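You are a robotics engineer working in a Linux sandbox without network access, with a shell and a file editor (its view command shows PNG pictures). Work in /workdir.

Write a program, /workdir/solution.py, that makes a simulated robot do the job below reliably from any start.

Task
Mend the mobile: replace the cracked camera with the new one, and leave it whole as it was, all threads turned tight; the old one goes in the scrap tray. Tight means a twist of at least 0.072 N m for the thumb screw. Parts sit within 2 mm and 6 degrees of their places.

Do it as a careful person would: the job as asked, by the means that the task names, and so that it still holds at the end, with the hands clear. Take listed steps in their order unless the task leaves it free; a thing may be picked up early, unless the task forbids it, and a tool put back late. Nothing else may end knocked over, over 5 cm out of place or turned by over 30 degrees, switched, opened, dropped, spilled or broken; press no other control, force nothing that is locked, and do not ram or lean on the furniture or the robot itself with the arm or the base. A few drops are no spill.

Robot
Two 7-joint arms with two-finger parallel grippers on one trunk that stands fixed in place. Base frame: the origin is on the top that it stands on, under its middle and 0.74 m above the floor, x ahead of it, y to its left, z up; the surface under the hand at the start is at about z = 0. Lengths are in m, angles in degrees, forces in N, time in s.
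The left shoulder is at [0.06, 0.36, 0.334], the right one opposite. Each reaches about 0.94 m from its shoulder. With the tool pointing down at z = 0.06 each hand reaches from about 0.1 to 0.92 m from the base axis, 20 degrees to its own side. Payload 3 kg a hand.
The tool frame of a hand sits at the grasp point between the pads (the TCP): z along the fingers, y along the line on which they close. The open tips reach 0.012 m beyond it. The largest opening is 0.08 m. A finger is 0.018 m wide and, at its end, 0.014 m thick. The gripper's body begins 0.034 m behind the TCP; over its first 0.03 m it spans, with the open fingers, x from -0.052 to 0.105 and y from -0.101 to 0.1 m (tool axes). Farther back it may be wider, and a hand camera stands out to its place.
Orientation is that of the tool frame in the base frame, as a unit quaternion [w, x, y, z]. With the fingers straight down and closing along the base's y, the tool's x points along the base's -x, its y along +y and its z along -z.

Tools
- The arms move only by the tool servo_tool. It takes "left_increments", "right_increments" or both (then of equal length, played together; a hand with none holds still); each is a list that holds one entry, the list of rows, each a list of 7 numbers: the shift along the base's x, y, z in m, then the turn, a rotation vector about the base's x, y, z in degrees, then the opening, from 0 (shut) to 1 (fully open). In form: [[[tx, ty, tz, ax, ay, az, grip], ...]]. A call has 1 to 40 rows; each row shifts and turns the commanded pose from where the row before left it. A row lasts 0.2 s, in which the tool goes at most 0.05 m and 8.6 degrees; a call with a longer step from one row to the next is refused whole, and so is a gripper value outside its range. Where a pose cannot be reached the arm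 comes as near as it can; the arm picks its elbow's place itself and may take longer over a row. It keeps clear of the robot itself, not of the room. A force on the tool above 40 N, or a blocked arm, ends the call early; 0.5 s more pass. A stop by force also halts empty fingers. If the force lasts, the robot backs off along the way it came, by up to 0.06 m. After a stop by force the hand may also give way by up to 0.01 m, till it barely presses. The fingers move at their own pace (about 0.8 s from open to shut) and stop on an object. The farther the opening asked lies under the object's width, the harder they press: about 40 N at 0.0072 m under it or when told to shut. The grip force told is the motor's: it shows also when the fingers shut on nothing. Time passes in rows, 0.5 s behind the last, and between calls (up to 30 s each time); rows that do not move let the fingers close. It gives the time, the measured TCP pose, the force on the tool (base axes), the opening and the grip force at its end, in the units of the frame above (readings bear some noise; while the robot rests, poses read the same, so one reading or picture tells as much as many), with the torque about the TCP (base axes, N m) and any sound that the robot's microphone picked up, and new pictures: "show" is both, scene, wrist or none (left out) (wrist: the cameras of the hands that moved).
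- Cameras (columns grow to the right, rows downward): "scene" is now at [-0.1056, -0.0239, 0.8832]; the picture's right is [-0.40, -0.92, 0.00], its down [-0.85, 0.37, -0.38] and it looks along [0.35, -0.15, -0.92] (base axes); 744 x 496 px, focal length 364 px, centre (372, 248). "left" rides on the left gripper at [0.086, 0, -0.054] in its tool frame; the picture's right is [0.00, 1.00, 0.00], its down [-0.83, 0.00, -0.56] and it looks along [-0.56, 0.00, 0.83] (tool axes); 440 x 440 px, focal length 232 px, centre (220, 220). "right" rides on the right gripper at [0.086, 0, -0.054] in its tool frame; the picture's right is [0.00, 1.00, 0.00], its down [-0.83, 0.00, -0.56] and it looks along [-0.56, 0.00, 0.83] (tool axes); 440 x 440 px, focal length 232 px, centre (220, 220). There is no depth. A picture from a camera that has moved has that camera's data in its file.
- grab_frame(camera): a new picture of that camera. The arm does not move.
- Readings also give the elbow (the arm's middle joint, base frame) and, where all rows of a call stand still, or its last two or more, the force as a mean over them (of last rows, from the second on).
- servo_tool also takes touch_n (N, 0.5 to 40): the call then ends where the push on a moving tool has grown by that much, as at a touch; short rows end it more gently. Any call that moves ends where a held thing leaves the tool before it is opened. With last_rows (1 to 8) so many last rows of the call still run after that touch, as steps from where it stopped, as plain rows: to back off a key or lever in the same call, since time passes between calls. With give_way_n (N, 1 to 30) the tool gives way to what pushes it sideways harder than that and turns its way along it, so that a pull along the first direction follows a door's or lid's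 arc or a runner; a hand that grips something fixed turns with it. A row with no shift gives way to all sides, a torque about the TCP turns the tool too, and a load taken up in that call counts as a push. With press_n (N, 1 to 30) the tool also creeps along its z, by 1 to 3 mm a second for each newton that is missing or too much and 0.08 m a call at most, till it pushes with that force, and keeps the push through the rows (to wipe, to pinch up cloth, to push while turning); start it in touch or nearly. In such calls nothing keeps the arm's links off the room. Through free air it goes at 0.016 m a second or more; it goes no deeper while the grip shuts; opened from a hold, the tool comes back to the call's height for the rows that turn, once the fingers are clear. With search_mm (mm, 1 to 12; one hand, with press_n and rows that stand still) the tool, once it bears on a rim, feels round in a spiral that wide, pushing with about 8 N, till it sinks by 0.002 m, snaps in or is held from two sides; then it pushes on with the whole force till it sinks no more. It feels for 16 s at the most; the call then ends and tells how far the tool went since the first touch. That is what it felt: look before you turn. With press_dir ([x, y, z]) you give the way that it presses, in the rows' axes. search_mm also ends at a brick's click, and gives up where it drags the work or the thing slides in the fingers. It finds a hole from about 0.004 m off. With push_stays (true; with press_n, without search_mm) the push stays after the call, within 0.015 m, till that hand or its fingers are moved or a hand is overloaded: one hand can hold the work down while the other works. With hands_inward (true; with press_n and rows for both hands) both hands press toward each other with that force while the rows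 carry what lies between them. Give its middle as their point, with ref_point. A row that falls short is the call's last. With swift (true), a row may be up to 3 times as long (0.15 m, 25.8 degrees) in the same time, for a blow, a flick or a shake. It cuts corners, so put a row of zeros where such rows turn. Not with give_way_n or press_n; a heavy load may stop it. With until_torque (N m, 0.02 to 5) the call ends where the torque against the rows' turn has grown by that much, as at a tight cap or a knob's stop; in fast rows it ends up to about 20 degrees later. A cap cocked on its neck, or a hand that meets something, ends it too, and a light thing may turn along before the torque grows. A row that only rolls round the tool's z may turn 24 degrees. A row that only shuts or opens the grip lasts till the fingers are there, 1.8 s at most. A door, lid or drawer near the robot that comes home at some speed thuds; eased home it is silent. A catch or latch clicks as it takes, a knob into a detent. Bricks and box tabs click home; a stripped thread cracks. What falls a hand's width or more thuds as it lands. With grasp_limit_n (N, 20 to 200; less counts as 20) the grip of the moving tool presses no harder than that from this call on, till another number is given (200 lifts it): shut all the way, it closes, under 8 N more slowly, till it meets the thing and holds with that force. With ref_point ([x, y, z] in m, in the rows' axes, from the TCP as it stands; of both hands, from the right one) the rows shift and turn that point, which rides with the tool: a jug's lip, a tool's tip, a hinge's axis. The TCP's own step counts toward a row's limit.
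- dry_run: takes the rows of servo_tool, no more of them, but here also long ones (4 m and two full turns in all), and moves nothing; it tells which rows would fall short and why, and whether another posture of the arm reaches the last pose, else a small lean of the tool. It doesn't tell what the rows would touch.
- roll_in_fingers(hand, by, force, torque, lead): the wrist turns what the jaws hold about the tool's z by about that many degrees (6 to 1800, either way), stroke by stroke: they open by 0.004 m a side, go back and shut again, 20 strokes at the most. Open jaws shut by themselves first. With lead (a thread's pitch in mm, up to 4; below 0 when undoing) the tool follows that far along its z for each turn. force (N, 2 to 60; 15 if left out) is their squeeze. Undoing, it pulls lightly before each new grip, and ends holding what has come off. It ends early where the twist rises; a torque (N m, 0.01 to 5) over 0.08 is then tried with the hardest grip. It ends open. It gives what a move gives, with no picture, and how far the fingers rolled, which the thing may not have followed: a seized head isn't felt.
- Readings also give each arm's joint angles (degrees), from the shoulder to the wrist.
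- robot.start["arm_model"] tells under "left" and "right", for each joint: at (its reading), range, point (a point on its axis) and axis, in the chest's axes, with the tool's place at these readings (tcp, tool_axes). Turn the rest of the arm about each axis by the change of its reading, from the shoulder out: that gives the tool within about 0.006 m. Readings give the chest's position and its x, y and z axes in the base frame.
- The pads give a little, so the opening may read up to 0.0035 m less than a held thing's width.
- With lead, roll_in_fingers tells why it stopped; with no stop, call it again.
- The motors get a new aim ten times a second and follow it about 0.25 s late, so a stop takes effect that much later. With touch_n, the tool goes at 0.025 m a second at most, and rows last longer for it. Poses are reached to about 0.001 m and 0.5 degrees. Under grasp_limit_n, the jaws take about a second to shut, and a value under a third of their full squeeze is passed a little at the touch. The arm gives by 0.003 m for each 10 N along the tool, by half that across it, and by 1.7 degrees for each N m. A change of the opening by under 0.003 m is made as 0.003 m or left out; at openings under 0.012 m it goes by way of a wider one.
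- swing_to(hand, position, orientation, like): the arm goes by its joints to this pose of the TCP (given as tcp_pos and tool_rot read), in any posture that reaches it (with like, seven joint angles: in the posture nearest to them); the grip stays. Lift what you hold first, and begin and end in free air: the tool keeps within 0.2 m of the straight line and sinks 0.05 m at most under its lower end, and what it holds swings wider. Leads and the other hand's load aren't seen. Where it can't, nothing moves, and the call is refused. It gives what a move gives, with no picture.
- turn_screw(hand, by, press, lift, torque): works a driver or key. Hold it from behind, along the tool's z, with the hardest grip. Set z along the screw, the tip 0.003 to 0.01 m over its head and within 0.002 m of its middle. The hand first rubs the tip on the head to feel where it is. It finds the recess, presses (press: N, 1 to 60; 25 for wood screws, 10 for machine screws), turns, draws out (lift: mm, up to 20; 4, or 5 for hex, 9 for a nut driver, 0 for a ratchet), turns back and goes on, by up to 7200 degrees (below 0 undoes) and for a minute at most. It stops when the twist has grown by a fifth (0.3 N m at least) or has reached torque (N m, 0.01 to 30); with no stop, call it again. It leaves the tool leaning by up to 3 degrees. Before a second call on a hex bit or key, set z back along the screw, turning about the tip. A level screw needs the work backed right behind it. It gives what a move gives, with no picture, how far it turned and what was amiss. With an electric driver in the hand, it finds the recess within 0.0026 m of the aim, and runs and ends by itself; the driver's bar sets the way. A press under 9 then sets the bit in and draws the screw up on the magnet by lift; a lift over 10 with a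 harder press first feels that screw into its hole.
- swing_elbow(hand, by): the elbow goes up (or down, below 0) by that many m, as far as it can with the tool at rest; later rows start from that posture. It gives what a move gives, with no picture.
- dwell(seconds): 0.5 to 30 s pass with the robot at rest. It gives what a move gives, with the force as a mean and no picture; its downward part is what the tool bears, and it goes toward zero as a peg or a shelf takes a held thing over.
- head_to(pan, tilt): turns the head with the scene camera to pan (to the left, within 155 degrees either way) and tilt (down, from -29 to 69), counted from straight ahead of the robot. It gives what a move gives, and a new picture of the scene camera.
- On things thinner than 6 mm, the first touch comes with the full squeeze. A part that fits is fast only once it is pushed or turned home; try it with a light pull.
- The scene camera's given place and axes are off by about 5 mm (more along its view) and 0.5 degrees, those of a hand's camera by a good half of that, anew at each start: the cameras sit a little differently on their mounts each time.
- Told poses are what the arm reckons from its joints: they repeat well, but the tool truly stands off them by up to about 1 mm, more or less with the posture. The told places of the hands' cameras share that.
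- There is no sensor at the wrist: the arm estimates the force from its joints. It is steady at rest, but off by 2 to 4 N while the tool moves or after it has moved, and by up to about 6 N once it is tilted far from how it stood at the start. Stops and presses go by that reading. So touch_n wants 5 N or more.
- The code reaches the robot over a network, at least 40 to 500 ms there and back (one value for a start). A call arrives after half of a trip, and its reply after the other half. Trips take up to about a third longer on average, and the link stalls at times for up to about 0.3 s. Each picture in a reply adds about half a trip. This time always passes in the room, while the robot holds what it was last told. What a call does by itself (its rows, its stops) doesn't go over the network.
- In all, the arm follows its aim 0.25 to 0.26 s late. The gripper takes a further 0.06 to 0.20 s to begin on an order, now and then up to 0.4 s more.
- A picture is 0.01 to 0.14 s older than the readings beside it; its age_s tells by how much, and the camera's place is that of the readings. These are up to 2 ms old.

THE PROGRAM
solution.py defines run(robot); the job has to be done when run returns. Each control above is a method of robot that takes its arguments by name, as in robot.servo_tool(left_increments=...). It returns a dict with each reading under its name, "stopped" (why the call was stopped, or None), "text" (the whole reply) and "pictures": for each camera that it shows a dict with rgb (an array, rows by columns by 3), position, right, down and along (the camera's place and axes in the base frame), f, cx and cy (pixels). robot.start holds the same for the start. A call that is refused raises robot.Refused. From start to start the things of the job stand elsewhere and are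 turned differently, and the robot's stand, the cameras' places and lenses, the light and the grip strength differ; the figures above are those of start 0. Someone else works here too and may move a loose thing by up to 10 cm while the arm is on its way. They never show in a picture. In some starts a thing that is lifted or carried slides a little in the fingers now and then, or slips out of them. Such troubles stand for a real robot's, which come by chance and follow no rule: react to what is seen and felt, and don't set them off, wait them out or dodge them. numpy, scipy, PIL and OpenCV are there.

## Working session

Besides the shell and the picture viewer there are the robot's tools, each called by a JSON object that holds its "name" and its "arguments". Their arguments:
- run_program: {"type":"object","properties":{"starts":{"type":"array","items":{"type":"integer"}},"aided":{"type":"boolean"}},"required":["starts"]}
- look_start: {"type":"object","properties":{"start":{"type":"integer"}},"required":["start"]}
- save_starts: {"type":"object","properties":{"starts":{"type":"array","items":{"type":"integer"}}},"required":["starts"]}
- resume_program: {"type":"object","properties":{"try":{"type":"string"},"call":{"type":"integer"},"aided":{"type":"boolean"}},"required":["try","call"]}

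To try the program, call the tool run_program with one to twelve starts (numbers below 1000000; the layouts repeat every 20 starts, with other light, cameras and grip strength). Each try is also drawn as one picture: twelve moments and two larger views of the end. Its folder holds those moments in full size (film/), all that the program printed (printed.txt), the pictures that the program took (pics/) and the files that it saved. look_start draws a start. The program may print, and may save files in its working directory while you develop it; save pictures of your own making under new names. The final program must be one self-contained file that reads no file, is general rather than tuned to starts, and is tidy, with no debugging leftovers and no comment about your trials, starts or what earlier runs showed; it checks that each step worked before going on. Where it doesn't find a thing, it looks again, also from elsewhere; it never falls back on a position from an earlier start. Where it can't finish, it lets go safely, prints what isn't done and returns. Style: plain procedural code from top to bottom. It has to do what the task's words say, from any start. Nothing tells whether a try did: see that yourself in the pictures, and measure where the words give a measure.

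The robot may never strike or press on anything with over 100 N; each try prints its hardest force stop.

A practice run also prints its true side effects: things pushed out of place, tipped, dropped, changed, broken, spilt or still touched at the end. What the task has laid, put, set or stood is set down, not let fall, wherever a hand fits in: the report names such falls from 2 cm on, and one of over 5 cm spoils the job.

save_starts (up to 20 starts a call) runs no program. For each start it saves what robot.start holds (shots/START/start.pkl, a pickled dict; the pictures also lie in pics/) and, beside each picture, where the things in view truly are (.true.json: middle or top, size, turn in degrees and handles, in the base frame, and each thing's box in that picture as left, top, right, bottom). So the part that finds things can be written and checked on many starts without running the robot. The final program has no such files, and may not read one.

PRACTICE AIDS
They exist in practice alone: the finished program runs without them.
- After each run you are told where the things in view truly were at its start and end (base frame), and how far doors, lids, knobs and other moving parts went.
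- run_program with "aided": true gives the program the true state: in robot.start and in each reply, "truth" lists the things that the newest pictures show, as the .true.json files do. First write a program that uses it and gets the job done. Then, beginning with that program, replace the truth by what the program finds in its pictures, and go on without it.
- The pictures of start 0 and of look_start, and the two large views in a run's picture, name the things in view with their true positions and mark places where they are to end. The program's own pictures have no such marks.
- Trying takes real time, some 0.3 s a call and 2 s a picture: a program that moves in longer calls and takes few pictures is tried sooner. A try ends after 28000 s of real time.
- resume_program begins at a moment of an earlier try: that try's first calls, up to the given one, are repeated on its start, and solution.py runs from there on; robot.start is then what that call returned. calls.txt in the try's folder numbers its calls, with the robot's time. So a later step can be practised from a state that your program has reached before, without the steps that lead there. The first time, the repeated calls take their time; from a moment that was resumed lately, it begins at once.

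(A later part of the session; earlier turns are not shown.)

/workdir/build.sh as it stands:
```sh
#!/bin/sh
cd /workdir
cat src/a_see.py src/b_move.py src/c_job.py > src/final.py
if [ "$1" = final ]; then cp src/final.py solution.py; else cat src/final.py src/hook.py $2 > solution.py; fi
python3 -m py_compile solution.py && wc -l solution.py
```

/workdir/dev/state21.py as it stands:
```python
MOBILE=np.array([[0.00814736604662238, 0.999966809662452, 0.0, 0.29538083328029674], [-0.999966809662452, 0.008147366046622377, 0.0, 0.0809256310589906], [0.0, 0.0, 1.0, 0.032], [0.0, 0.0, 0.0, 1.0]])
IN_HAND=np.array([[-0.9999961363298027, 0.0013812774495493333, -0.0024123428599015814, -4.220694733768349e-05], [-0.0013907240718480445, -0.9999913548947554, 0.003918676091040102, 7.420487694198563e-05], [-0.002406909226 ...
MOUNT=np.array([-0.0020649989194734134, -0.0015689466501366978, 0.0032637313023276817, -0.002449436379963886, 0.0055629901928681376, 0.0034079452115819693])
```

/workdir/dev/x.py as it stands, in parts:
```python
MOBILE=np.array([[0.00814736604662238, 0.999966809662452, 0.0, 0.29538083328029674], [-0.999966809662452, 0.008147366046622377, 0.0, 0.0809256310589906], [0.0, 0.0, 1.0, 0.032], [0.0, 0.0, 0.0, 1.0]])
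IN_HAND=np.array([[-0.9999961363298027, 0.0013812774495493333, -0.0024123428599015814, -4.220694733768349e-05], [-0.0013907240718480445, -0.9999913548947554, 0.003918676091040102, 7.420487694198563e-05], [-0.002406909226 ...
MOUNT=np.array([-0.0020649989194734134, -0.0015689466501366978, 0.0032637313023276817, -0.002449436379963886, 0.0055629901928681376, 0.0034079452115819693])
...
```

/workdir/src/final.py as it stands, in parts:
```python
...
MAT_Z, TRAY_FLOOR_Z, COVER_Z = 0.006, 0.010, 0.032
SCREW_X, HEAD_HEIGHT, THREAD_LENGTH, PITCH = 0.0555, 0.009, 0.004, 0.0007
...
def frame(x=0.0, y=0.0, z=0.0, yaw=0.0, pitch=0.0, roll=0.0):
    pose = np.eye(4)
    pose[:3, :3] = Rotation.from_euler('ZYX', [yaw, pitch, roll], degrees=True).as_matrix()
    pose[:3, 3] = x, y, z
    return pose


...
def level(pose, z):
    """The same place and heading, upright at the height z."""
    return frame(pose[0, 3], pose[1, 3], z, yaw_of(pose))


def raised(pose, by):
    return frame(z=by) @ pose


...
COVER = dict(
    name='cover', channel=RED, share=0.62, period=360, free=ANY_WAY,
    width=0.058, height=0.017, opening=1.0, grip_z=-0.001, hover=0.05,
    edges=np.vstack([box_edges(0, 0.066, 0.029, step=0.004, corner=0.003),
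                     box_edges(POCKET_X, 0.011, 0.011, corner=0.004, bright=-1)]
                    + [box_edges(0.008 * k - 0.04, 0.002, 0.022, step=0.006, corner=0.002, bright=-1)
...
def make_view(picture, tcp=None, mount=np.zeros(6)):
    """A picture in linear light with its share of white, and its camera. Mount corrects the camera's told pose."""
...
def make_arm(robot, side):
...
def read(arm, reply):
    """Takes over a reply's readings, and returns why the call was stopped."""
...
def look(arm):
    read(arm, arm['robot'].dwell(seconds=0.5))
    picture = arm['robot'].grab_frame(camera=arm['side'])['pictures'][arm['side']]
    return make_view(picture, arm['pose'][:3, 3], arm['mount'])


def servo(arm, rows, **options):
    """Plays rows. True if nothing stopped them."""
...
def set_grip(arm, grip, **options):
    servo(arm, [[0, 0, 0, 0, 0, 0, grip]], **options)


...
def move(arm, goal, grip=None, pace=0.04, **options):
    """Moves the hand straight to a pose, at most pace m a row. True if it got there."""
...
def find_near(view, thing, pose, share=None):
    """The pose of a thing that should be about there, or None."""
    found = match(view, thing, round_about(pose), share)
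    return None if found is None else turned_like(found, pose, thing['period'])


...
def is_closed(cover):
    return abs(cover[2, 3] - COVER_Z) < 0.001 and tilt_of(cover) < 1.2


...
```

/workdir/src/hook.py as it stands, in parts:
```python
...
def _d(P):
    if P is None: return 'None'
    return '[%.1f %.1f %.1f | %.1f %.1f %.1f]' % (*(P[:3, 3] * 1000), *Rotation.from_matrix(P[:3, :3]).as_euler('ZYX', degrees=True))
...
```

{"name": "resume_program", "arguments": {"try": "020_start21", "call": 224, "aided": true}}

```text
start 21: the program ran to its end; ended at 556 s after 151 calls; force stops 0; side effects: rp cover is still touched; picture: runs/026_start21/film.png
truly, at the start (base frame, m): new camera middle [0.162, -0.102, 0.013], turned -5.0 degrees; yellow back cover middle [0.295, 0.08, 0.023], turned -90.0 degrees; scrap top [0.254, -0.112, 0.01], turned -114.0 degrees; rugged mobile leaflet middle [0.578, 0.106, 0.133], turned -89.0 degrees; scrap tray middle [0.254, -0.112, 0.017], turned -114.0 degrees; teal work mat middle [0.31, 0.08, 0.008], turned -90.0 degrees; rugged mobile middle [0.295, 0.08, 0.018], turned -90.0 degrees
truly, at the end (base frame, m): yellow back cover middle [0.294, 0.08, 0.031], turned -90.0 degrees; thumb screw middle [0.294, 0.137, 0.04], turned 109.0 degrees; thumb screw middle [0.294, 0.026, 0.041], turned 98.0 degrees; cracked camera middle [0.253, -0.113, 0.017], turned -24.0 degrees; scrap top [0.254, -0.112, 0.01], turned -113.0 degrees; rugged mobile middle [0.294, 0.081, 0.021], turned -90.0 degrees; teal work mat middle [0.31, 0.08, 0.008], turned -90.0 degrees; scrap tray middle [0.254, -0.112, 0.017], turned -113.0 degrees; rugged mobile leaflet middle [0.578, 0.106, 0.133], turned -89.0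 degrees
]
0 0.3 [294.8 80.5 41.9 | 90.5 0.1 0.1] [296.1 82.1 36.1 | 90.4 0.2 0.2] [(296, 25, 45, 97.0, 0), (295, 136, 45, 109.0, 0)] [0, 0]
0.3 0 [296.0 81.2 42.9 | 90.4 0.2 0.6] [296.2 81.1 34.1 | 90.4 -0.1 0.2] [(296, 25, 45, 98.0, 0), (295, 136, 45, 109.0, 0)] [1, 0]
-0.3 0 [295.2 80.7 42.0 | 90.3 -0.3 0.3] [295.9 81.3 33.8 | 90.6 -0.1 0.2] [(296, 25, 45, 98.0, 0), (295, 136, 45, 109.0, 0)] [0, 0]
0 -0.6 [295.5 80.6 42.1 | 90.1 -0.0 0.3] [295.4 80.4 34.1 | 90.5 -0.4 0.2] [(295, 25, 45, 97.0, 0), (295, 136, 45, 109.0, 0)] [-1, 0]
0 0.6 [295.0 81.2 42.1 | 90.2 0.2 0.3] [295.9 81.5 33.6 | 90.5 -0.2 0.2] [(296, 25, 45, 97.0, 0), (295, 136, 45, 109.0, 0)] [0, 0]
0.6 0 [296.0 81.1 42.6 | 90.5 -0.3 0.3] [296.5 80.8 34.8 | 90.3 -0.0 0.2] [(296, 25, 45, 98.0, 0), (295, 136, 45, 109.0, 0)] [1, 0]
-0.6 0 [295.1 80.8 43.0 | 90.3 -0.0 0.2] [294.9 81.5 34.9 | 90.8 -0.1 0.6] [(295, 25, 45, 98.0, 0), (294, 136, 45, 109.0, 0)] [0, 0]
0 -0.6 [295.5 80.0 42.3 | 90.3 -0.1 0.1] [296.4 80.8 33.9 | 90.2 -0.2 0.5] [(296, 24, 45, 97.0, 0), (296, 135, 45, 109.0, 0)] [-1, 0]
0 0.6 [295.5 82.0 42.2 | 90.6 -0.0 0.2] [295.8 81.6 33.9 | 90.4 -0.2 0.2] [(295, 25, 45, 98.0, 0), (295, 136, 45, 109.0, 0)] [1, 0]
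0.6 0 [295.7 79.9 42.0 | 90.3 -0.6 0.4] [296.1 81.5 34.1 | 90.4 -0.1 0.4] [(296, 25, 45, 98.0, 0), (295, 136, 45, 109.0, 0)] [0, 0]
-0.6 0 [295.0 80.9 42.8 | 90.4 0.1 -0.1] [295.6 80.9 34.8 | 90.3 -0.1 0.4] [(295, 25, 45, 97.0, 0), (295, 136, 45, 109.0, 0)] [-1, 0]
0 -1 [295.4 80.2 42.0 | 90.9 0.0 -0.2] [296.5 80.1 34.3 | 90.3 -0.6 0.4] [(296, 24, 45, 97.0, 0), (295, 135, 45, 109.0, 0)] [0, 0]
0 1 [295.1 81.7 41.5 | 90.4 -0.0 0.3] [295.9 81.7 34.4 | 90.3 -0.1 0.2] [(295, 25, 45, 98.0, 0), (295, 136, 45, 109.0, 0)] [1, 0]
1 0 [296.9 81.6 43.0 | 90.3 -0.3 0.5] [296.3 80.8 39.0 | 90.2 -0.1 -0.1] [(295, 25, 47, 98.0, 1), (295, 136, 46, 109.0, 1)] [0, 0]
-1 0 [295.4 80.2 41.9 | 90.3 0.2 0.1] [294.4 81.1 34.3 | 90.3 -0.4 0.1] [(295, 25, 45, 98.0, 0), (294, 136, 45, 109.0, 0)] [0, 0]
0 -1 [295.9 79.4 42.3 | 90.3 -0.3 0.2] [295.7 80.7 34.6 | 90.3 -0.1 0.6] [(295, 25, 45, 98.0, 0), (295, 136, 45, 109.0, 0)] [0, 0]
0 1 [295.2 82.0 42.3 | 90.4 -0.2 0.1] [296.0 82.4 35.6 | 90.3 0.2 0.1] [(296, 25, 45, 98.0, 0), (295, 136, 45, 109.0, 0)] [0, 0]
1 0 [296.4 81.3 42.2 | 90.3 -0.3 0.2] [296.4 81.1 34.9 | 90.3 0.1 0.1] [(296, 25, 45, 98.0, 0), (296, 136, 45, 109.0, 0)] [0, 0]
-1 0 [294.8 81.2 42.6 | 90.5 -0.1 0.4] [295.1 81.4 34.2 | 90.3 -0.4 0.2] [(295, 25, 45, 98.0, 0), (294, 136, 45, 109.0, 0)] [0, 0]
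```

```bash
cd /workdir; head -13 runs/026_start21/printed.txt; cut -c1-260 runs/026_start21/trace.txt | head -24;  cut -c1-260 runs/026_start21/trace.txt | tail -8; grep -c '!!' runs/026_start21/trace.txt
```

```text
0 0 [295.2 81.1 41.9 | 90.6 -0.2 -0.0] [296.3 80.2 33.1 | 90.2 -0.2 0.3] [(296, 25, 45, 97.0, 0), (295, 136, 45, 109.0, 0)] [0, 4]
0 0 [295.9 81.1 42.0 | 90.6 0.3 0.3] [295.9 80.9 34.0 | 90.6 -0.1 0.2] [(295, 25, 45, 98.0, 0), (294, 136, 45, 109.0, 0)] [1, 0]
0 0 [295.8 81.5 41.9 | 90.1 -0.2 0.8] [295.6 80.4 34.4 | 90.6 -0.1 0.2] [(295, 24, 45, 98.0, 0), (294, 135, 45, 109.0, 0)] [0, 0]
0 0 [295.1 80.6 42.1 | 90.1 -0.1 0.2] [295.8 81.2 33.2 | 90.6 -0.1 0.2] [(295, 25, 45, 98.0, 0), (295, 136, 45, 109.0, 0)] [0, 0]
0 0 [295.7 80.7 42.1 | 90.1 -0.0 0.3] [295.6 80.9 34.2 | 90.6 -0.5 0.3] [(295, 25, 45, 98.0, 0), (295, 136, 45, 109.0, 0)] [0, 0]
0 0 [295.5 81.4 41.9 | 90.2 -0.0 0.3] [296.1 81.1 33.0 | 90.6 -0.1 0.2] [(296, 25, 45, 97.0, 0), (296, 136, 45, 109.0, 0)] [-1, 0]
0 -0.3 [294.9 80.0 41.7 | 90.1 -0.1 0.7] [295.8 80.7 34.8 | 90.3 0.1 0.4] [(295, 24, 45, 97.0, 0), (295, 135, 45, 109.0, 0)] [0, 0]
0 0.3 [295.9 81.5 42.4 | 90.6 -0.0 0.3] [295.8 81.0 33.8 | 90.6 -0.1 0.1] [(296, 25, 45, 98.0, 0), (295, 136, 45, 109.0, 0)] [1, 0]
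0.3 0 [295.3 80.4 42.5 | 90.6 -0.5 0.3] [296.0 81.5 36.1 | 90.5 -0.1 0.2] [(296, 25, 45, 98.0, 0), (295, 136, 45, 109.0, 0)] [0, 0]
-0.3 0 [296.0 81.8 42.0 | 90.5 -0.1 0.2] [295.6 80.8 34.2 | 90.5 -0.2 0.5] [(295, 25, 45, 98.0, 0), (294, 136, 45, 109.0, 0)] [0, 0]
0 -0.3 [295.7 80.0 41.4 | 90.5 -0.0 0.2] [295.7 81.1 35.4 | 90.4 0.2 0.1] [(295, 24, 45, 97.0, 0), (295, 135, 45, 109.0, 0)] [-1, 0]
0 0.3 [294.8 80.5 41.9 | 90.5 0.1 0.1] [296.1 82.1 36.1 | 90.4 0.2 0.2] [(296, 25, 45, 97.0, 0), (295, 136, 45, 109.0, 0)] [0, 0]
0.3 0 [296.0 81.2 42.9 | 90.4 0.2 0.6] [296.2 81.1 34.1 | 90.4 -0.1 0.2] [(296, 25, 45, 98.0, 0), (295, 136, 45, 109.0, 0)] [1, 0]
 394.8   #2 move r [0.2957, 0.0809, 0.0439] w 0.0574 F [2.2, -1.1, 0.2] J [59, 25, 2, 136, -1, 19, -28] 
 395.7   #3 move r [0.2952, 0.0811, 0.0419] w 0.0574 F [0.6, -0.4, -0.5] J [60, 25, 2, 136, -2, 19, -27] 
 397.5   #4 move r [0.2963, 0.0802, 0.0331] w 0.0574 F [0.2, 0.1, -1.6] J [59, 26, 2, 136, -2, 18, -27] 
 399.1   #6 move r [0.2959, 0.0804, 0.0416] w 0.0574 F [0.2, -1.0, -1.7] J [59, 25, 2, 136, -2, 19, -27] 
 400.0   #7 move r [0.2958, 0.081, 0.0438] w 0.0574 F [2.1, -0.6, -2.3] J [59, 25, 2, 136, -2, 19, -27] 
 400.8   #8 move r [0.2959, 0.0811, 0.042] w 0.0574 F [1.1, 1.3, -1.0] J [60, 25, 2, 136, -2, 20, -27] 
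 402.8   #9 move r [0.2959, 0.0809, 0.034] w 0.0574 F [0.3, 0.5, -0.2] J [59, 26, 2, 135, -2, 18, -27] 
 404.5   #11 move r [0.2958, 0.0802, 0.0425] w 0.0574 F [0.0, 0.2, -2.5] J [59, 25, 2, 136, -2, 19, -28] 
 405.3   #12 move r [0.2958, 0.0815, 0.0438] w 0.0574 F [-1.3, -0.3, -3.1] J [59, 25, 2, 136, -2, 19, -27] 
 406.1   #13 move r [0.2958, 0.0815, 0.0419] w 0.0574 F [-0.7, 0.4, -2.0] J [58, 25, 3, 136, -1, 20, -28] 
 408.0   #14 move r [0.2956, 0.0804, 0.0344] w 0.0574 F [1.8, 0.2, -0.4] J [59, 26, 2, 136, -2, 18, -27] 
 409.6   #16 move r [0.2951, 0.0805, 0.0417] w 0.0574 F [0.0, -0.5, -2.7] J [59, 25, 2, 136, -2, 19, -27] 
 410.4   #17 move r [0.2963, 0.0808, 0.0446] w 0.0574 F [1.1, 0.7, -1.6] J [59, 25, 2, 136, -2, 20, -27] 
 411.3   #18 move r [0.2951, 0.0806, 0.0421] w 0.0574 F [-0.1, 1.7, -2.0] J [60, 25, 1, 136, -1, 19, -28] 
 413.3   #19 move r [0.2958, 0.0812, 0.0332] w 0.0574 F [-0.2, 1.4, 0.7] J [60, 26, 1, 135, -1, 18, -28] 
 415.0   #21 move r [0.2957, 0.0804, 0.0416] w 0.0574 F [1.0, 0.0, -2.4] J [60, 25, 1, 136, -1, 19, -28] 
 415.8   #22 move r [0.2956, 0.0817, 0.0442] w 0.0574 F [1.1, -0.4, -1.8] J [60, 25, 1, 136, -1, 20, -28] 
 416.6   #23 move r [0.2957, 0.0807, 0.0421] w 0.0574 F [1.0, 0.7, -2.2] J [60, 25, 1, 136, -1, 19, -28] 
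 418.7   #24 move r [0.2956, 0.0809, 0.0342] w 0.0574 F [0.3, -1.0, -1.2] J [60, 26, 2, 136, -1, 18, -28] 
 420.3   #26 move r [0.2963, 0.0807, 0.0418] w 0.0574 F [-1.1, 1.3, -1.4] J [60, 25, 2, 136, -1, 19, -29] 
 421.1   #27 move r [0.2953, 0.0808, 0.0445] w 0.0574 F [-0.7, 0.4, -3.0] J [60, 25, 2, 136, -1, 20, -28] 
 422.0   #28 move r [0.2955, 0.0814, 0.0419] w 0.0574 F [1.5, -0.5, -0.8] J [60, 25, 1, 136, -1, 19, -28] 
 423.8   #29 move r [0.2961, 0.0811, 0.033] w 0.0574 F [1.4, 1.7, 0.0] J [60, 27, 2, 135, -1, 18, -28] 
 425.5   #31 move r [0.2955, 0.0802, 0.0412] w 0.0574 F [0.2, 0.7, -2.5] J [60, 25, 2, 136, -1, 19, -28] 
 545.5   #142 move r [0.2971, 0.081, 0.0442] w 0.0574 F [1.2, 1.3, -2.2] J [56, 25, 5, 136, -4, 20, -26] 
 546.3   #143 move r [0.2964, 0.0813, 0.0422] w 0.0574 F [0.2, 0.1, -3.0] J [56, 25, 4, 136, -5, 19, -25] 
 548.5   #144 move r [0.2964, 0.0811, 0.0349] w 0.0574 F [1.4, 0.4, -1.0] J [57, 26, 4, 135, -6, 19, -24] !! stopped in row 7 (right hand): the force on the tool changed by as much as was asked; the commanded pose now lies on the row's line, as far along as th
 550.2   #146 move r [0.2965, 0.0805, 0.0435] w 0.0574 F [1.6, 0.9, -2.2] J [56, 25, 4, 136, -5, 20, -25] 
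 551.0   #147 move r [0.2948, 0.081, 0.0439] w 0.0574 F [2.2, -0.1, -2.4] J [56, 25, 5, 136, -5, 19, -25] 
 551.9   #148 move r [0.2948, 0.0812, 0.0426] w 0.0574 F [-0.8, -0.1, -1.7] J [56, 25, 5, 136, -5, 19, -25] 
 553.9   #149 move r [0.2951, 0.0814, 0.0342] w 0.0574 F [0.9, 1.1, 2.2] J [56, 26, 5, 136, -5, 18, -25] 
 555.5   #151 move r [0.2947, 0.0811, 0.0418] w 0.0574 F [0.2, -0.1, -0.7] J [56, 25, 5, 136, -5, 20, -24] 
9
```

```bash
cd /workdir; cat > dev/x_body.py <<'E'

def _tr(arm, tag):
    f = arm['robot'].dwell(seconds=0.5); read(arm, f)
    r = arm['robot'].grab_frame(camera='right')
    make_view(r['pictures']['right'], arm['pose'][:3, 3], MOUNT)
    print(tag, _d(arm['pose']), f['right_ft_force'], f['right_moment'], [(t['name'][:3], *[round(1000 * c) for c in t['centre'][:2] + t['foot_top_z']], t['yaw'], t['tilt']) for t in r['truth'] if t['name'] in ('thumb screw', 'yellow back cover', 'rugged mobile')])
def _run(robot):
    arm = make_arm(robot, 'right'); arm.update(grip=0, mount=MOUNT, load=COVER, in_hand=IN_HAND)
    servo(arm, [[0, 0, -0.0015, 0, 0, 0, 0]] * 10)
    _tr(arm, 'a')
    for k in range(16):
        servo(arm, [[0, 0, -0.0003, 0, 0, 0, 0]])
        _tr(arm, k)
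E
cat dev/state21.py dev/x_body.py > dev/x.py; ./build.sh hook dev/x.py
```

```text
1058 solution.py
```

{"name": "resume_program", "arguments": {"try": "020_start21", "call": 224, "aided": true}}

```text
start 21: the program ran to its end; ended at 432 s after 51 calls; force stops 0; side effects: rp cover is still touched; picture: runs/027_start21/film.png
truly, at the start (base frame, m): new camera middle [0.162, -0.102, 0.013], turned -5.0 degrees; yellow back cover middle [0.295, 0.08, 0.023], turned -90.0 degrees; scrap top [0.254, -0.112, 0.01], turned -114.0 degrees; rugged mobile leaflet middle [0.578, 0.106, 0.133], turned -89.0 degrees; scrap tray middle [0.254, -0.112, 0.017], turned -114.0 degrees; teal work mat middle [0.31, 0.08, 0.008], turned -90.0 degrees; rugged mobile middle [0.295, 0.08, 0.018], turned -90.0 degrees
truly, at the end (base frame, m): yellow back cover middle [0.296, 0.081, 0.027], turned -89.0 degrees; thumb screw middle [0.236, 0.269, 0.012], turned 94.0 degrees; cracked camera middle [0.253, -0.113, 0.017], turned -24.0 degrees; scrap top [0.254, -0.112, 0.01], turned -113.0 degrees; rugged mobile middle [0.294, 0.08, 0.018], turned -90.0 degrees; teal work mat middle [0.31, 0.08, 0.008], turned -90.0 degrees; scrap tray middle [0.254, -0.112, 0.017], turned -113.0 degrees; rugged mobile leaflet middle [0.578, 0.106, 0.133], turned -89.0 degrees
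| 90.5 0.3 0.5] [1.1, 1.3, 0.3] [-0.04, 0.23, 0.04] [('yel', 295, 81, 22, 40, -89.0, 1), ('thu', 294, 137, 31, 48, 105.0, 1), ('thu', 295, 26, 31, 49, 97.0, 0), ('rug', 295, 81, 6, 29, -90.0, 0)]
4 [295.2 81.4 38.3 | 90.5 0.3 0.5] [1.2, 1.3, 0.2] [-0.06, 0.25, 0.03] [('yel', 295, 81, 22, 40, -89.0, 0), ('thu', 294, 137, 31, 48, 105.0, 1), ('thu', 295, 26, 31, 49, 97.0, 0), ('rug', 295, 81, 6, 29, -90.0, 0)]
5 [295.1 81.3 37.2 | 90.5 0.2 0.5] [1.7, 0.2, -0.4] [-0.03, 0.38, 0.03] [('yel', 295, 81, 20, 39, -89.0, 1), ('thu', 236, 269, 0, 24, 94.0, 52), ('thu', 295, 26, 30, 48, 97.0, 1), ('rug', 295, 81, 6, 29, -90.0, 0)]
6 [295.1 81.3 37.2 | 90.5 0.2 0.5] [1.7, 0.3, -0.6] [-0.03, 0.39, 0.03] [('yel', 295, 81, 20, 39, -89.0, 1), ('thu', 236, 269, 0, 24, 94.0, 52), ('thu', 295, 26, 30, 48, 97.0, 1), ('rug', 295, 81, 6, 29, -90.0, 0)]
7 [295.1 81.3 37.2 | 90.5 0.2 0.5] [1.6, 0.2, -0.5] [-0.04, 0.37, 0.03] [('yel', 295, 81, 20, 39, -89.0, 1), ('thu', 236, 269, 0, 24, 94.0, 52), ('thu', 295, 26, 30, 48, 97.0, 1), ('rug', 295, 81, 6, 29, -90.0, 0)]
8 [295.9 81.0 36.7 | 90.5 0.3 0.5] [0.8, 1.3, -0.2] [-0.25, 0.27, 0.01] [('yel', 296, 81, 20, 38, -89.0, 0), ('thu', 236, 269, 0, 24, 94.0, 52), ('rug', 294, 80, 6, 29, -90.0, 0)]
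9 [295.9 81.0 36.7 | 90.5 0.3 0.5] [0.8, 1.3, -0.1] [-0.26, 0.27, 0.0] [('yel', 296, 81, 20, 38, -89.0, 0), ('thu', 236, 269, 0, 24, 94.0, 52), ('rug', 294, 80, 6, 29, -90.0, 0)]
10 [296.0 81.0 36.7 | 90.5 0.3 0.5] [0.8, 1.2, -0.2] [-0.25, 0.28, 0.01] [('yel', 296, 81, 20, 38, -89.0, 0), ('thu', 236, 269, 0, 24, 94.0, 52), ('rug', 294, 80, 6, 29, -90.0, 0)]
11 [296.0 81.1 35.4 | 90.5 0.2 0.5] [0.4, -0.2, -0.6] [-0.09, 0.28, 0.04] [('yel', 296, 81, 19, 37, -89.0, 0), ('thu', 236, 269, 0, 24, 94.0, 52), ('rug', 294, 80, 6, 29, -90.0, 0)]
12 [296.0 81.1 35.3 | 90.5 0.3 0.5] [0.4, -0.2, -0.5] [-0.09, 0.28, 0.04] [('yel', 296, 81, 19, 37, -89.0, 0), ('thu', 236, 269, 0, 24, 94.0, 52), ('rug', 294, 80, 6, 29, -90.0, 0)]
13 [296.0 81.1 35.3 | 90.5 0.3 0.5] [0.5, 0.0, -0.6] [-0.11, 0.29, 0.04] [('yel', 296, 81, 19, 37, -89.0, 0), ('thu', 236, 269, 0, 24, 94.0, 52), ('rug', 294, 80, 6, 29, -90.0, 0)]
14 [296.1 81.3 34.2 | 90.5 0.3 0.5] [0.6, 0.4, 0.6] [-0.11, 0.25, 0.09] [('yel', 296, 81, 18, 35, -89.0, 0), ('thu', 236, 269, 0, 24, 94.0, 52), ('rug', 294, 80, 6, 29, -90.0, 0)]
15 [296.1 81.3 34.2 | 90.5 0.3 0.5] [0.7, 0.4, 0.6] [-0.11, 0.27, 0.1] [('yel', 296, 81, 18, 35, -89.0, 0), ('thu', 236, 269, 0, 24, 94.0, 52), ('rug', 294, 80, 6, 29, -90.0, 0)]
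```

```bash
cd /workdir; cat > dev/x_body.py <<'E'

def _tr(arm, tag):
    r = arm['robot'].grab_frame(camera='right')
    make_view(r['pictures']['right'], arm['pose'][:3, 3], MOUNT)
    print(tag, _d(arm['pose']), [(t['name'][:3], *[round(1000 * c) for c in t['centre'][:2] + t['foot_top_z']], t['yaw'], t['tilt']) for t in r['truth'] if t['name'] in ('thumb screw', 'yellow back cover', 'rugged mobile')])
def _run(robot):
    import os
    rng = np.random.default_rng(int.from_bytes(os.urandom(4), 'big'))
    arm = make_arm(robot, 'right'); arm.update(grip=0, mount=MOUNT, load=COVER, in_hand=IN_HAND)
    dx, dy, dz = np.round(rng.uniform(-1, 1, 3) * [0.8, 0.8, 1], 1)
    move(arm, frame(0.2956 + dx / 1000, 0.0808 + dy / 1000, 0.0405 + dz / 1000, 90.5, 0.0, 0.3), pace=0.002)
    print(dx, dy, dz, _d(arm['pose']))
    r = robot.servo_tool(right_increments=[[[0, 0, 0, 0, 0, 0, 1.0]]])
    print([l for l in r['text'].split('\n') if not l.startswith(('left', 'right', 'time', 'chest', 'head'))])
    _tr(arm, 'open')
E
cat dev/state21.py dev/x_body.py > dev/x.py; ./build.sh hook dev/x.py
```

```text
1060 solution.py
```

{"name": "resume_program", "arguments": {"try": "020_start21", "call": 224, "aided": true}}

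```text
start 21: the program ran to its end; ended at 397 s after 3 calls; force stops 0; side effects: none; picture: runs/028_start21/film.png
truly, at the start (base frame, m): new camera middle [0.162, -0.102, 0.013], turned -5.0 degrees; yellow back cover middle [0.295, 0.08, 0.023], turned -90.0 degrees; scrap top [0.254, -0.112, 0.01], turned -114.0 degrees; rugged mobile leaflet middle [0.578, 0.106, 0.133], turned -89.0 degrees; scrap tray middle [0.254, -0.112, 0.017], turned -114.0 degrees; teal work mat middle [0.31, 0.08, 0.008], turned -90.0 degrees; rugged mobile middle [0.295, 0.08, 0.018], turned -90.0 degrees
truly, at the end (base frame, m): yellow back cover middle [0.295, 0.081, 0.024], turned -89.0 degrees; thumb screw middle [0.294, 0.136, 0.037], turned 105.0 degrees; thumb screw middle [0.295, 0.025, 0.037], turned 97.0 degrees; cracked camera middle [0.253, -0.113, 0.017], turned -24.0 degrees; scrap top [0.254, -0.112, 0.01], turned -113.0 degrees; rugged mobile middle [0.295, 0.081, 0.018], turned -90.0 degrees; teal work mat middle [0.31, 0.08, 0.008], turned -90.0 degrees; scrap tray middle [0.254, -0.112, 0.017], turned -113.0 degrees; rugged mobile leaflet middle [0.578, 0.106, 0.133], turned -89.0 degrees
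0.0 0.5 0.5 [295.7 81.0 40.4 | 90.5 -0.2 0.5]
[]
open [295.7 81.0 40.4 | 90.5 -0.2 0.5] [('yel', 295, 81, 15, 32, -89.0, 0), ('thu', 294, 136, 28, 45, 105.0, 0), ('thu', 295, 25, 28, 45, 97.0, 0), ('rug', 295, 81, 6, 29, -90.0, 0)]
```

{"name": "resume_program", "arguments": {"try": "020_start21", "call": 224, "aided": true}}

```text
start 21: the program ran to its end; ended at 397 s after 3 calls; force stops 0; side effects: none; picture: runs/029_start21/film.png
truly, at the start (base frame, m): new camera middle [0.162, -0.102, 0.013], turned -5.0 degrees; yellow back cover middle [0.295, 0.08, 0.023], turned -90.0 degrees; scrap top [0.254, -0.112, 0.01], turned -114.0 degrees; rugged mobile leaflet middle [0.578, 0.106, 0.133], turned -89.0 degrees; scrap tray middle [0.254, -0.112, 0.017], turned -114.0 degrees; teal work mat middle [0.31, 0.08, 0.008], turned -90.0 degrees; rugged mobile middle [0.295, 0.08, 0.018], turned -90.0 degrees
truly, at the end (base frame, m): yellow back cover middle [0.295, 0.08, 0.024], turned -89.0 degrees; thumb screw middle [0.294, 0.136, 0.037], turned 105.0 degrees; thumb screw middle [0.295, 0.025, 0.037], turned 97.0 degrees; cracked camera middle [0.253, -0.113, 0.017], turned -24.0 degrees; scrap top [0.254, -0.112, 0.01], turned -113.0 degrees; rugged mobile middle [0.295, 0.081, 0.018], turned -90.0 degrees; teal work mat middle [0.31, 0.08, 0.008], turned -90.0 degrees; scrap tray middle [0.254, -0.112, 0.017], turned -113.0 degrees; rugged mobile leaflet middle [0.578, 0.106, 0.133], turned -89.0 degrees
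0.2 -0.3 0.9 [295.7 80.5 41.1 | 90.5 -0.2 0.5]
[]
open [295.7 80.5 41.1 | 90.5 -0.2 0.5] [('yel', 295, 80, 15, 32, -89.0, 0), ('thu', 294, 136, 28, 45, 105.0, 0), ('thu', 295, 25, 28, 45, 97.0, 0), ('rug', 295, 81, 6, 29, -90.0, 0)]
```

{"name": "resume_program", "arguments": {"try": "020_start21", "call": 224, "aided": true}}

```text
start 21: the program ran to its end; ended at 397 s after 3 calls; force stops 0; side effects: none; picture: runs/030_start21/film.png
truly, at the start (base frame, m): new camera middle [0.162, -0.102, 0.013], turned -5.0 degrees; yellow back cover middle [0.295, 0.08, 0.023], turned -90.0 degrees; scrap top [0.254, -0.112, 0.01], turned -114.0 degrees; rugged mobile leaflet middle [0.578, 0.106, 0.133], turned -89.0 degrees; scrap tray middle [0.254, -0.112, 0.017], turned -114.0 degrees; teal work mat middle [0.31, 0.08, 0.008], turned -90.0 degrees; rugged mobile middle [0.295, 0.08, 0.018], turned -90.0 degrees
truly, at the end (base frame, m): yellow back cover middle [0.295, 0.081, 0.024], turned -90.0 degrees; thumb screw middle [0.295, 0.136, 0.037], turned 105.0 degrees; thumb screw middle [0.295, 0.025, 0.037], turned 90.0 degrees; cracked camera middle [0.253, -0.113, 0.017], turned -24.0 degrees; scrap top [0.254, -0.112, 0.01], turned -113.0 degrees; rugged mobile middle [0.295, 0.081, 0.018], turned -90.0 degrees; teal work mat middle [0.31, 0.08, 0.008], turned -90.0 degrees; scrap tray middle [0.254, -0.112, 0.017], turned -113.0 degrees; rugged mobile leaflet middle [0.578, 0.106, 0.133], turned -89.0 degrees
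0.8 0.5 -0.6 [296.1 81.2 39.7 | 90.5 -0.2 0.5]
[]
open [296.1 81.2 39.7 | 90.5 -0.2 0.5] [('yel', 295, 81, 15, 32, -90.0, 0), ('thu', 295, 136, 28, 45, 105.0, 0), ('thu', 295, 25, 28, 45, 90.0, 0), ('rug', 295, 81, 6, 29, -90.0, 0)]
```

```bash
cd /workdir; cat > dev/x_body.py <<'E'

def _st(arm):
    r = arm['robot'].grab_frame(camera='right')
    make_view(r['pictures']['right'], arm['pose'][:3, 3], MOUNT)
    g = lambda n: sorted([t for t in r['truth'] if t['name'] == n], key=lambda t: t['centre'][1])
    return g('yellow back cover'), g('thumb screw'), g('rugged mobile')
def _s(ts): return [(*[round(1000 * c) for c in t['centre'][:2] + t['foot_top_z'][1:]], round(t['yaw']), t['tilt']) for t in ts]
def _run(robot):
    import os
    rng = np.random.default_rng(int.from_bytes(os.urandom(4), 'big'))
    arm = make_arm(robot, 'right'); arm.update(grip=0, mount=MOUNT, load=COVER, in_hand=IN_HAND)
    job = dict(robot=robot, right=arm, mobile=MOBILE)
    for k in range(30):
        a = 0.8 if k < 15 else 1.5
        dx, dy, dz, yaw, pitch, roll = np.round(rng.uniform(-1, 1, 6) * [a, a, 1, a, 0.7, 0.7], 1)
        goal = job['mobile'] @ frame(dy / 1000, dx / 1000, 0.0095 + dz / 1000, yaw, pitch, roll) @ np.linalg.inv(arm['in_hand'])
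        move(arm, raised(goal, 0.008), pace=0.005)
        move(arm, goal, pace=0.003)
        at = np.linalg.inv(job['mobile']) @ arm['pose'] @ arm['in_hand']
        set_grip(arm, 1.0)
        move(arm, level(arm['pose'], 0.08), pace=0.02)
        c, s, m = _st(arm)
        print(k, _d(at), _s(c), _s(s), _s(m))
        if len(s) < 2 or max(t['tilt'] for t in s) > 20: break
        cover = find_near(look(arm), COVER, job['mobile'])
        if not is_closed(cover): print('not closed', _d(cover)); break
        job['mobile'] = level(cover, COVER_Z)
        up = arm['pose']
        for side in (-1, 1):
            hole = job['mobile'] @ frame(side * SCREW_X)
            hand = frame(*hole[:2, 3], COVER_Z + 0.0175, 60)
            move(arm, level(hand, 0.064), 0.3); move(arm, hand, pace=0.006)
            servo(arm, [[0] * 7] + [[0, 0, 0.0003, 0, 0, 24, 0]] * 5 + [[0, 0, -0.0015, 0, 0, 0, 0]] * 1 + [[0, 0, 0, 0, 0, 0, 0]] + [[0, 0, 0, 0, 0, 0, 0.3]] + [[0, 0, 0.003, 0, 0, -24, 0.3]] * 5, grasp_limit_n=20)
        hand = job['mobile'] @ frame(z=-0.001, yaw=180)
        move(arm, level(hand, 0.064), 1.0); move(arm, hand, pace=0.008)
        set_grip(arm, 0, grasp_limit_n=30)
        arm['in_hand'] = frame(0, 0, (np.linalg.inv(arm['pose']) @ job['mobile'])[2, 3], 180)
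        move(arm, raised(arm['pose'], 0.025), pace=0.005)
        c, s, m = _st(arm)
        if m and m[0]['foot_top_z'][0] > 0.008: print('mobile lifted', _s(m)); break
E
cat dev/state21.py dev/x_body.py > dev/x.py; ./build.sh hook dev/x.py
```

```text
1085 solution.py
```

{"name": "resume_program", "arguments": {"try": "020_start21", "call": 224, "aided": true}}

```text
start 21: the program ran to its end; ended at 403 s after 10 calls; force stops 0; side effects: none; picture: runs/031_start21/film.png
truly, at the start (base frame, m): new camera middle [0.162, -0.102, 0.013], turned -5.0 degrees; yellow back cover middle [0.295, 0.08, 0.023], turned -90.0 degrees; scrap top [0.254, -0.112, 0.01], turned -114.0 degrees; rugged mobile leaflet middle [0.578, 0.106, 0.133], turned -89.0 degrees; scrap tray middle [0.254, -0.112, 0.017], turned -114.0 degrees; teal work mat middle [0.31, 0.08, 0.008], turned -90.0 degrees; rugged mobile middle [0.295, 0.08, 0.018], turned -90.0 degrees
truly, at the end (base frame, m): yellow back cover middle [0.295, 0.08, 0.024], turned -90.0 degrees; thumb screw middle [0.295, 0.136, 0.037], turned 96.0 degrees; cracked camera middle [0.253, -0.113, 0.017], turned -24.0 degrees; scrap top [0.254, -0.112, 0.01], turned -113.0 degrees; rugged mobile middle [0.295, 0.081, 0.018], turned -90.0 degrees; teal work mat middle [0.31, 0.08, 0.008], turned -90.0 degrees; scrap tray middle [0.254, -0.112, 0.017], turned -113.0 degrees; rugged mobile leaflet middle [0.578, 0.106, 0.133], turned -89.0 degrees
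0 [0.2 0.8 8.3 | -0.5 0.3 0.1] [(295, 80, 32, -90, 0)] [(296, 25, 45, 96, 0), (295, 136, 45, 96, 0)] [(295, 81, 29, -90, 0)]
Traceback (most recent call last):
  File "solution.py", line 1038, in run
    _run(_Proxy(robot))
    ~~~~^^^^^^^^^^^^^^^
  File "solution.py", line 1078, in _run
    servo(arm, [[0] * 7] + [[0, 0, 0.0003, 0, 0, 24, 0]] * 5 + [[0, 0, -0.0015, 0, 0, 0, 0]] * 1 + [[0, 0, 0, 0, 0, 0, 0]] + [[0, 0, 0, 0, 0, 0, 0.3]] + [[0, 0, 0.003, 0, 0, -24, 0.3]] * 5, grasp_limit_n=20)
    ~~~~~^^^^^^^^^^^^^^^^^^^^^^^^^^^^^^^^^^^^^^^^^^^^^^^^^^^^^^^^^^^^^^^^^^^^^^^^^^^^^^^^^^^^^^^^^^^^^^^^^^^^^^^^^^^^^^^^^^^^^^^^^^^^^^^^^^^^^^^^^^^^^^^^^^^^^^^^^^^^^^^^^^^^^^^^^^^^^^^^^^^^^^^^^^^^^^^^^^^^^^
  File "solution.py", line 372, in servo
    if read(arm, arm['robot'].servo_tool(**increments, **options)):
                 ~~~~~~~~~~~~~~~~~~~~~~~^^^^^^^^^^^^^^^^^^^^^^^^^
  File "solution.py", line 990, in g
    r = f(**kw); s.n += 1
Refused: row 10 steps farther than a row can; nothing moved
```

```bash
cd /workdir; head -14 runs/031_start21/printed.txt
```

```text
0 [0.2 0.8 8.3 | -0.5 0.3 0.1] [(295, 80, 32, -90, 0)] [(296, 25, 45, 96, 0), (295, 136, 45, 96, 0)] [(295, 81, 29, -90, 0)]
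Traceback (most recent call last):
  File "solution.py", line 1038, in run
    _run(_Proxy(robot))
    ~~~~^^^^^^^^^^^^^^^
  File "solution.py", line 1078, in _run
    servo(arm, [[0] * 7] + [[0, 0, 0.0003, 0, 0, 24, 0]] * 5 + [[0, 0, -0.0015, 0, 0, 0, 0]] * 1 + [[0, 0, 0, 0, 0, 0, 0]] + [[0, 0, 0, 0, 0, 0, 0.3]] + [[0, 0, 0.003, 0, 0, -24, 0.3]] * 5, grasp_limit_n=20)
    ~~~~~^^^^^^^^^^^^^^^^^^^^^^^^^^^^^^^^^^^^^^^^^^^^^^^^^^^^^^^^^^^^^^^^^^^^^^^^^^^^^^^^^^^^^^^^^^^^^^^^^^^^^^^^^^^^^^^^^^^^^^^^^^^^^^^^^^^^^^^^^^^^^^^^^^^^^^^^^^^^^^^^^^^^^^^^^^^^^^^^^^^^^^^^^^^^^^^^^^^^^^
  File "solution.py", line 372, in servo
    if read(arm, arm['robot'].servo_tool(**increments, **options)):
                 ~~~~~~~~~~~~~~~~~~~~~~~^^^^^^^^^^^^^^^^^^^^^^^^^
  File "solution.py", line 990, in g
    r = f(**kw); s.n += 1
```

```bash
cd /workdir; sed -i 's/\[\[0, 0, 0.003, 0, 0, -24, 0.3\]\] \* 5/[[0, 0, 0, 0, 0, -24, 0.3]] * 5 + [[0, 0, 0.015, 0, 0, 0, 0.3]]/' dev/x_body.py; cat dev/state21.py dev/x_body.py > dev/x.py; ./build.sh hook dev/x.py
```

```text
1085 solution.py
```

{"name": "resume_program", "arguments": {"try": "020_start21", "call": 224, "aided": true}}

```text
start 21: the program ran to its end; ended at 421 s after 18 calls; force stops 0; side effects: rp phone was pushed out of place; rp cover is still touched; picture: runs/032_start21/film.png
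truly, at the start (base frame, m): new camera middle [0.162, -0.102, 0.013], turned -5.0 degrees; yellow back cover middle [0.295, 0.08, 0.023], turned -90.0 degrees; scrap top [0.254, -0.112, 0.01], turned -114.0 degrees; rugged mobile leaflet middle [0.578, 0.106, 0.133], turned -89.0 degrees; scrap tray middle [0.254, -0.112, 0.017], turned -114.0 degrees; teal work mat middle [0.31, 0.08, 0.008], turned -90.0 degrees; rugged mobile middle [0.295, 0.08, 0.018], turned -90.0 degrees
truly, at the end (base frame, m): yellow back cover middle [0.294, 0.08, 0.048], turned -89.0 degrees; thumb screw middle [0.294, 0.136, 0.057], turned 107.0 degrees; thumb screw middle [0.295, 0.025, 0.057], turned 91.0 degrees; cracked camera middle [0.253, -0.113, 0.017], turned -24.0 degrees; scrap top [0.254, -0.112, 0.01], turned -113.0 degrees; rugged mobile middle [0.295, 0.08, 0.038], turned -90.0 degrees; teal work mat middle [0.31, 0.08, 0.008], turned -90.0 degrees; scrap tray middle [0.254, -0.112, 0.017], turned -113.0 degrees; rugged mobile leaflet middle [0.578, 0.106, 0.133], turned -89.0 degrees
0 [-0.2 -0.6 9.1 | -0.2 -0.6 0.5] [(294, 81, 32, -90, 0)] [(295, 25, 45, 90, 0), (294, 136, 45, 105, 0)] [(295, 81, 29, -90, 0)]
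mobile lifted [(295, 80, 50, -90, 0)]
```

```bash
cd /workdir; head -14 runs/032_start21/printed.txt | cut -c1-200
```

```text
0 [-0.2 -0.6 9.1 | -0.2 -0.6 0.5] [(294, 81, 32, -90, 0)] [(295, 25, 45, 90, 0), (294, 136, 45, 105, 0)] [(295, 81, 29, -90, 0)]
mobile lifted [(295, 80, 50, -90, 0)]
```

```bash
cd /workdir; cut -c1-220 runs/032_start21/trace.txt; grep -E "#(2[0-9]|3[0-9]|4[0-9]|5[0-9]|6[0-9]|7[0-9]) " runs/020_start21/trace.txt | cut -c1-150 | sed -n 14,36p
```

```text
 394.2   #1 move r [0.2945, 0.0802, 0.0477] w 0.0574 F [1.0, 0.1, -0.1] J [60, 24, 1, 136, -2, 20, -26] 
 395.5   #2 move r [0.2949, 0.0812, 0.0404] w 0.0574 F [0.2, -1.2, 0.1] J [61, 25, 1, 136, -3, 20, -26] 
 396.5   #3 set_grip r [0.2949, 0.0811, 0.0404] w 0.0795 F [0.3, -1.4, 0.5] J [61, 25, 1, 136, -3, 20, -26] 
 397.5   #4 move r [0.295, 0.0811, 0.08] w 0.0795 F [0.5, -0.6, -1.1] J [59, 19, 2, 137, -2, 24, -27] 
 398.9 v1 find_near  cover [294.8 80.9 32.1 | -89.6 0.1 -0.0] 0.94 true [([0.294, 0.081], 0.032, -90.0, 0)]
 401.5   #8 move r [0.2946, 0.1368, 0.0637] w 0.0315 F [-0.5, 0.1, 1.2] J [70, 27, -4, 127, 4, 26, 2] 
 402.7   #9 move r [0.2942, 0.1361, 0.0497] w 0.0236 F [0.4, 0.6, -0.3] J [69, 29, -4, 126, 5, 25, 1] 
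 407.1   #10  r [0.2938, 0.1362, 0.0648] w 0.0241 F [0.2, -0.1, 0.5] J [69, 27, -4, 127, 4, 26, 2] 
 408.3   #11 move r [0.295, 0.025, 0.0644] w 0.0241 F [0.4, -1.1, -0.7] J [63, 17, -4, 146, 4, 17, -5] 
 409.6   #12 move r [0.2952, 0.0256, 0.0491] w 0.0241 F [0.5, -1.2, 1.4] J [63, 20, -4, 145, 4, 16, -4] 
 413.8   #13  r [0.2955, 0.0257, 0.0645] w 0.0244 F [-0.2, 0.1, 0.8] J [64, 17, -4, 146, 4, 18, -4] 
 415.2   #14 move r [0.2946, 0.081, 0.0633] w 0.08 F [1.3, -0.7, -0.2] J [61, 22, 0, 137, -1, 22, -28] 
 416.9   #15 move r [0.2946, 0.0807, 0.0314] w 0.08 F [1.7, 0.4, -0.5] J [62, 27, 0, 136, -1, 18, -27] 
 418.5   #16 set_grip r [0.2947, 0.0808, 0.0313] w 0.0574 F [1.3, 0.3, -0.4] J [61, 27, 0, 136, -1, 18, -27] 
 420.3   #17 move r [0.2946, 0.0803, 0.0561] w 0.0574 F [-0.1, 2.2, -1.9] J [61, 23, 1, 136, -1, 21, -27] 
  72.8   #44 strokes<undo_screws r [0.2956, 0.1353, 0.0454] w 0.0238 F [2.3, 0.6, -1.2] J [70, 30, -5, 126, 6, 24, 83] 
  78.8   #45 strokes<undo_screws r [0.2945, 0.1362, 0.0463] w 0.024 F [0.5, -0.6, 0.5] J [68, 30, -4, 126, 5, 24, 84] 
  84.8   #46 strokes<undo_screws r [0.295, 0.1355, 0.0464] w 0.024 F [1.5, 0.5, 0.9] J [69, 29, -4, 126, 5, 24, 84] 
  90.7   #47 strokes<undo_screws r [0.2953, 0.1355, 0.0469] w 0.0237 F [0.9, 0.1, 1.0] J [68, 29, -3, 126, 4, 24, 84] 
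  96.9   #48 strokes<undo_screws r [0.295, 0.136, 0.0472] w 0.024 F [0.3, -0.9, 0.5] J [69, 29, -4, 126, 5, 24, 84] 
 103.4   #49 strokes<undo_screws r [0.2951, 0.135, 0.0478] w 0.0238 F [0.7, 1.1, 0.4] J [68, 29, -3, 126, 4, 24, 84] 
 109.2   #50 strokes<undo_screws r [0.2951, 0.1361, 0.0487] w 0.0237 F [0.4, 0.0, 0.2] J [67, 29, -2, 126, 3, 24, 85] 
 115.2   #51 strokes<undo_screws r [0.2954, 0.1358, 0.0488] w 0.024 F [0.4, 0.5, 0.7] J [68, 29, -3, 126, 4, 24, 84] 
 121.1   #52 strokes<undo_screws r [0.2947, 0.1353, 0.0493] w 0.0238 F [0.4, 0.3, 0.3] J [68, 29, -3, 127, 3, 24, 85] 
 122.5   #53 set_grip<comes_free<undo_screws r [0.2949, 0.1354, 0.0492] w 0.0143 F [-0.2, 0.0, -0.3] J [67, 29, -2, 127, 3, 24, 85] 
 123.7   #54 move<comes_free<undo_screws r [0.2948, 0.1352, 0.0518] w 0.0143 F [0.2, -0.1, 0.1] J [67, 28, -2, 127, 3, 24, 85] 
 127.5   #57 move<comes_free<undo_screws r [0.2947, 0.1355, 0.0491] w 0.0143 F [-0.1, -0.3, -0.3] J [67, 29, -2, 127, 3, 24, 85] 
 128.5   #58 set_grip<comes_free<undo_screws r [0.2947, 0.1355, 0.0491] w 0.0243 F [0.0, -0.2, -0.3] J [67, 29, -2, 127, 3, 24, 85] 
 129.4   #59 move<reach<rise_to r [0.2949, 0.1354, 0.0751] w 0.0243 F [-0.5, -0.4, 0.1] J [68, 25, -3, 128, 2, 27, 85] 
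 130.8   #60 move<reach<travel r [0.2957, 0.0252, 0.0755] w 0.0243 F [0.7, -0.5, 0.0] J [58, 15, 0, 146, -1, 20, 59] 
 134.3   #63 move<reach<straddle_screw r [0.2956, 0.0239, 0.075] w 0.0243 F [0.4, -0.9, 0.5] J [63, 15, -4, 146, 3, 18, 85] 
 135.1   #64 move<reach<straddle_screw r [0.2964, 0.0243, 0.0586] w 0.0243 F [0.0, -0.2, -0.2] J [62, 18, -3, 146, 4, 17, 84] 
 136.5   #65 move<straddle_screw<undo_screws r [0.2959, 0.0255, 0.0456] w 0.0243 F [-0.2, 0.3, -1.0] J [62, 20, -3, 145, 4, 16, 84] 
 142.4   #66 strokes<undo_screws r [0.2962, 0.0248, 0.0455] w 0.024 F [1.2, 0.8, 1.8] J [62, 20, -3, 145, 4, 15, 84] 
 148.3   #67 strokes<undo_screws r [0.2955, 0.0251, 0.0463] w 0.0238 F [-0.5, 0.1, 0.7] J [62, 20, -3, 145, 3, 15, 85] 
 154.3   #68 strokes<undo_screws r [0.2957, 0.0251, 0.0463] w 0.024 F [0.0, 0.1, 0.8] J [62, 20, -3, 145, 2, 15, 86] 
 160.1   #69 strokes<undo_screws r [0.2956, 0.0255, 0.0474] w 0.0238 F [-0.3, -0.6, 0.6] J [63, 20, -4, 145, 4, 15, 85] 
 165.9   #70 strokes<undo_screws r [0.2961, 0.0259, 0.0478] w 0.0237 F [1.8, 0.5, -0.2] J [62, 20, -2, 145, 3, 15, 85] 
```

```bash
cd /workdir; cp dev/x_body.py dev/x_cycle.py; cat > dev/x_body.py <<'E'

def _st(arm):
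    r = arm['robot'].grab_frame(camera='right')
    make_view(r['pictures']['right'], arm['pose'][:3, 3], MOUNT)
    g = lambda n: sorted([t for t in r['truth'] if t['name'] == n], key=lambda t: t['centre'][1])
    return g('yellow back cover'), g('thumb screw'), g('rugged mobile')
def _s(ts): return [(*[round(1000 * c) for c in t['centre'][:2] + t['foot_top_z'][1:]], round(t['yaw']), t['tilt']) for t in ts]
def _run(robot):
    arm = make_arm(robot, 'right'); arm.update(grip=0, mount=MOUNT, load=COVER, in_hand=IN_HAND)
    def show(tag):
        d = robot.dwell(seconds=0.5); read(arm, d)
        print(tag, _d(arm['pose']), d['right_gripper_width'], d['right_ft_force'], d['right_moment'], *map(_s, _st(arm)))
    goal = MOBILE @ frame(0, 0, 0.0095) @ np.linalg.inv(arm['in_hand'])
    move(arm, goal, pace=0.003)
    set_grip(arm, 1.0)
    move(arm, level(arm['pose'], 0.08), pace=0.02)
    show('dropped')
    hole = MOBILE @ frame(SCREW_X)
    hand = frame(*hole[:2, 3], COVER_Z + 0.0175, 0)
    move(arm, level(hand, 0.064), 0.3); move(arm, hand, pace=0.006)
    set_grip(arm, 0, grasp_limit_n=20); show('gripped')
    for k in range(3):
        servo(arm, [[0, 0, 0, 0, 0, 20, 0]] * 3); show('ccw60')
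    move(arm, raised(arm['pose'], 0.003), pace=0.001); show('lift')
    move(arm, raised(arm['pose'], -0.003), pace=0.001); show('down')
    servo(arm, [[0, 0, 0, 0, 0, -20, 0]] * 6); show('cw120')
    servo(arm, [[0, 0, 0, 0, 0, 20, 0]] * 9); show('ccw180')
    move(arm, raised(arm['pose'], 0.003), pace=0.001); show('lift')
E
cat dev/state21.py dev/x_body.py > dev/x.py; ./build.sh hook dev/x.py
```

```text
1073 solution.py
```

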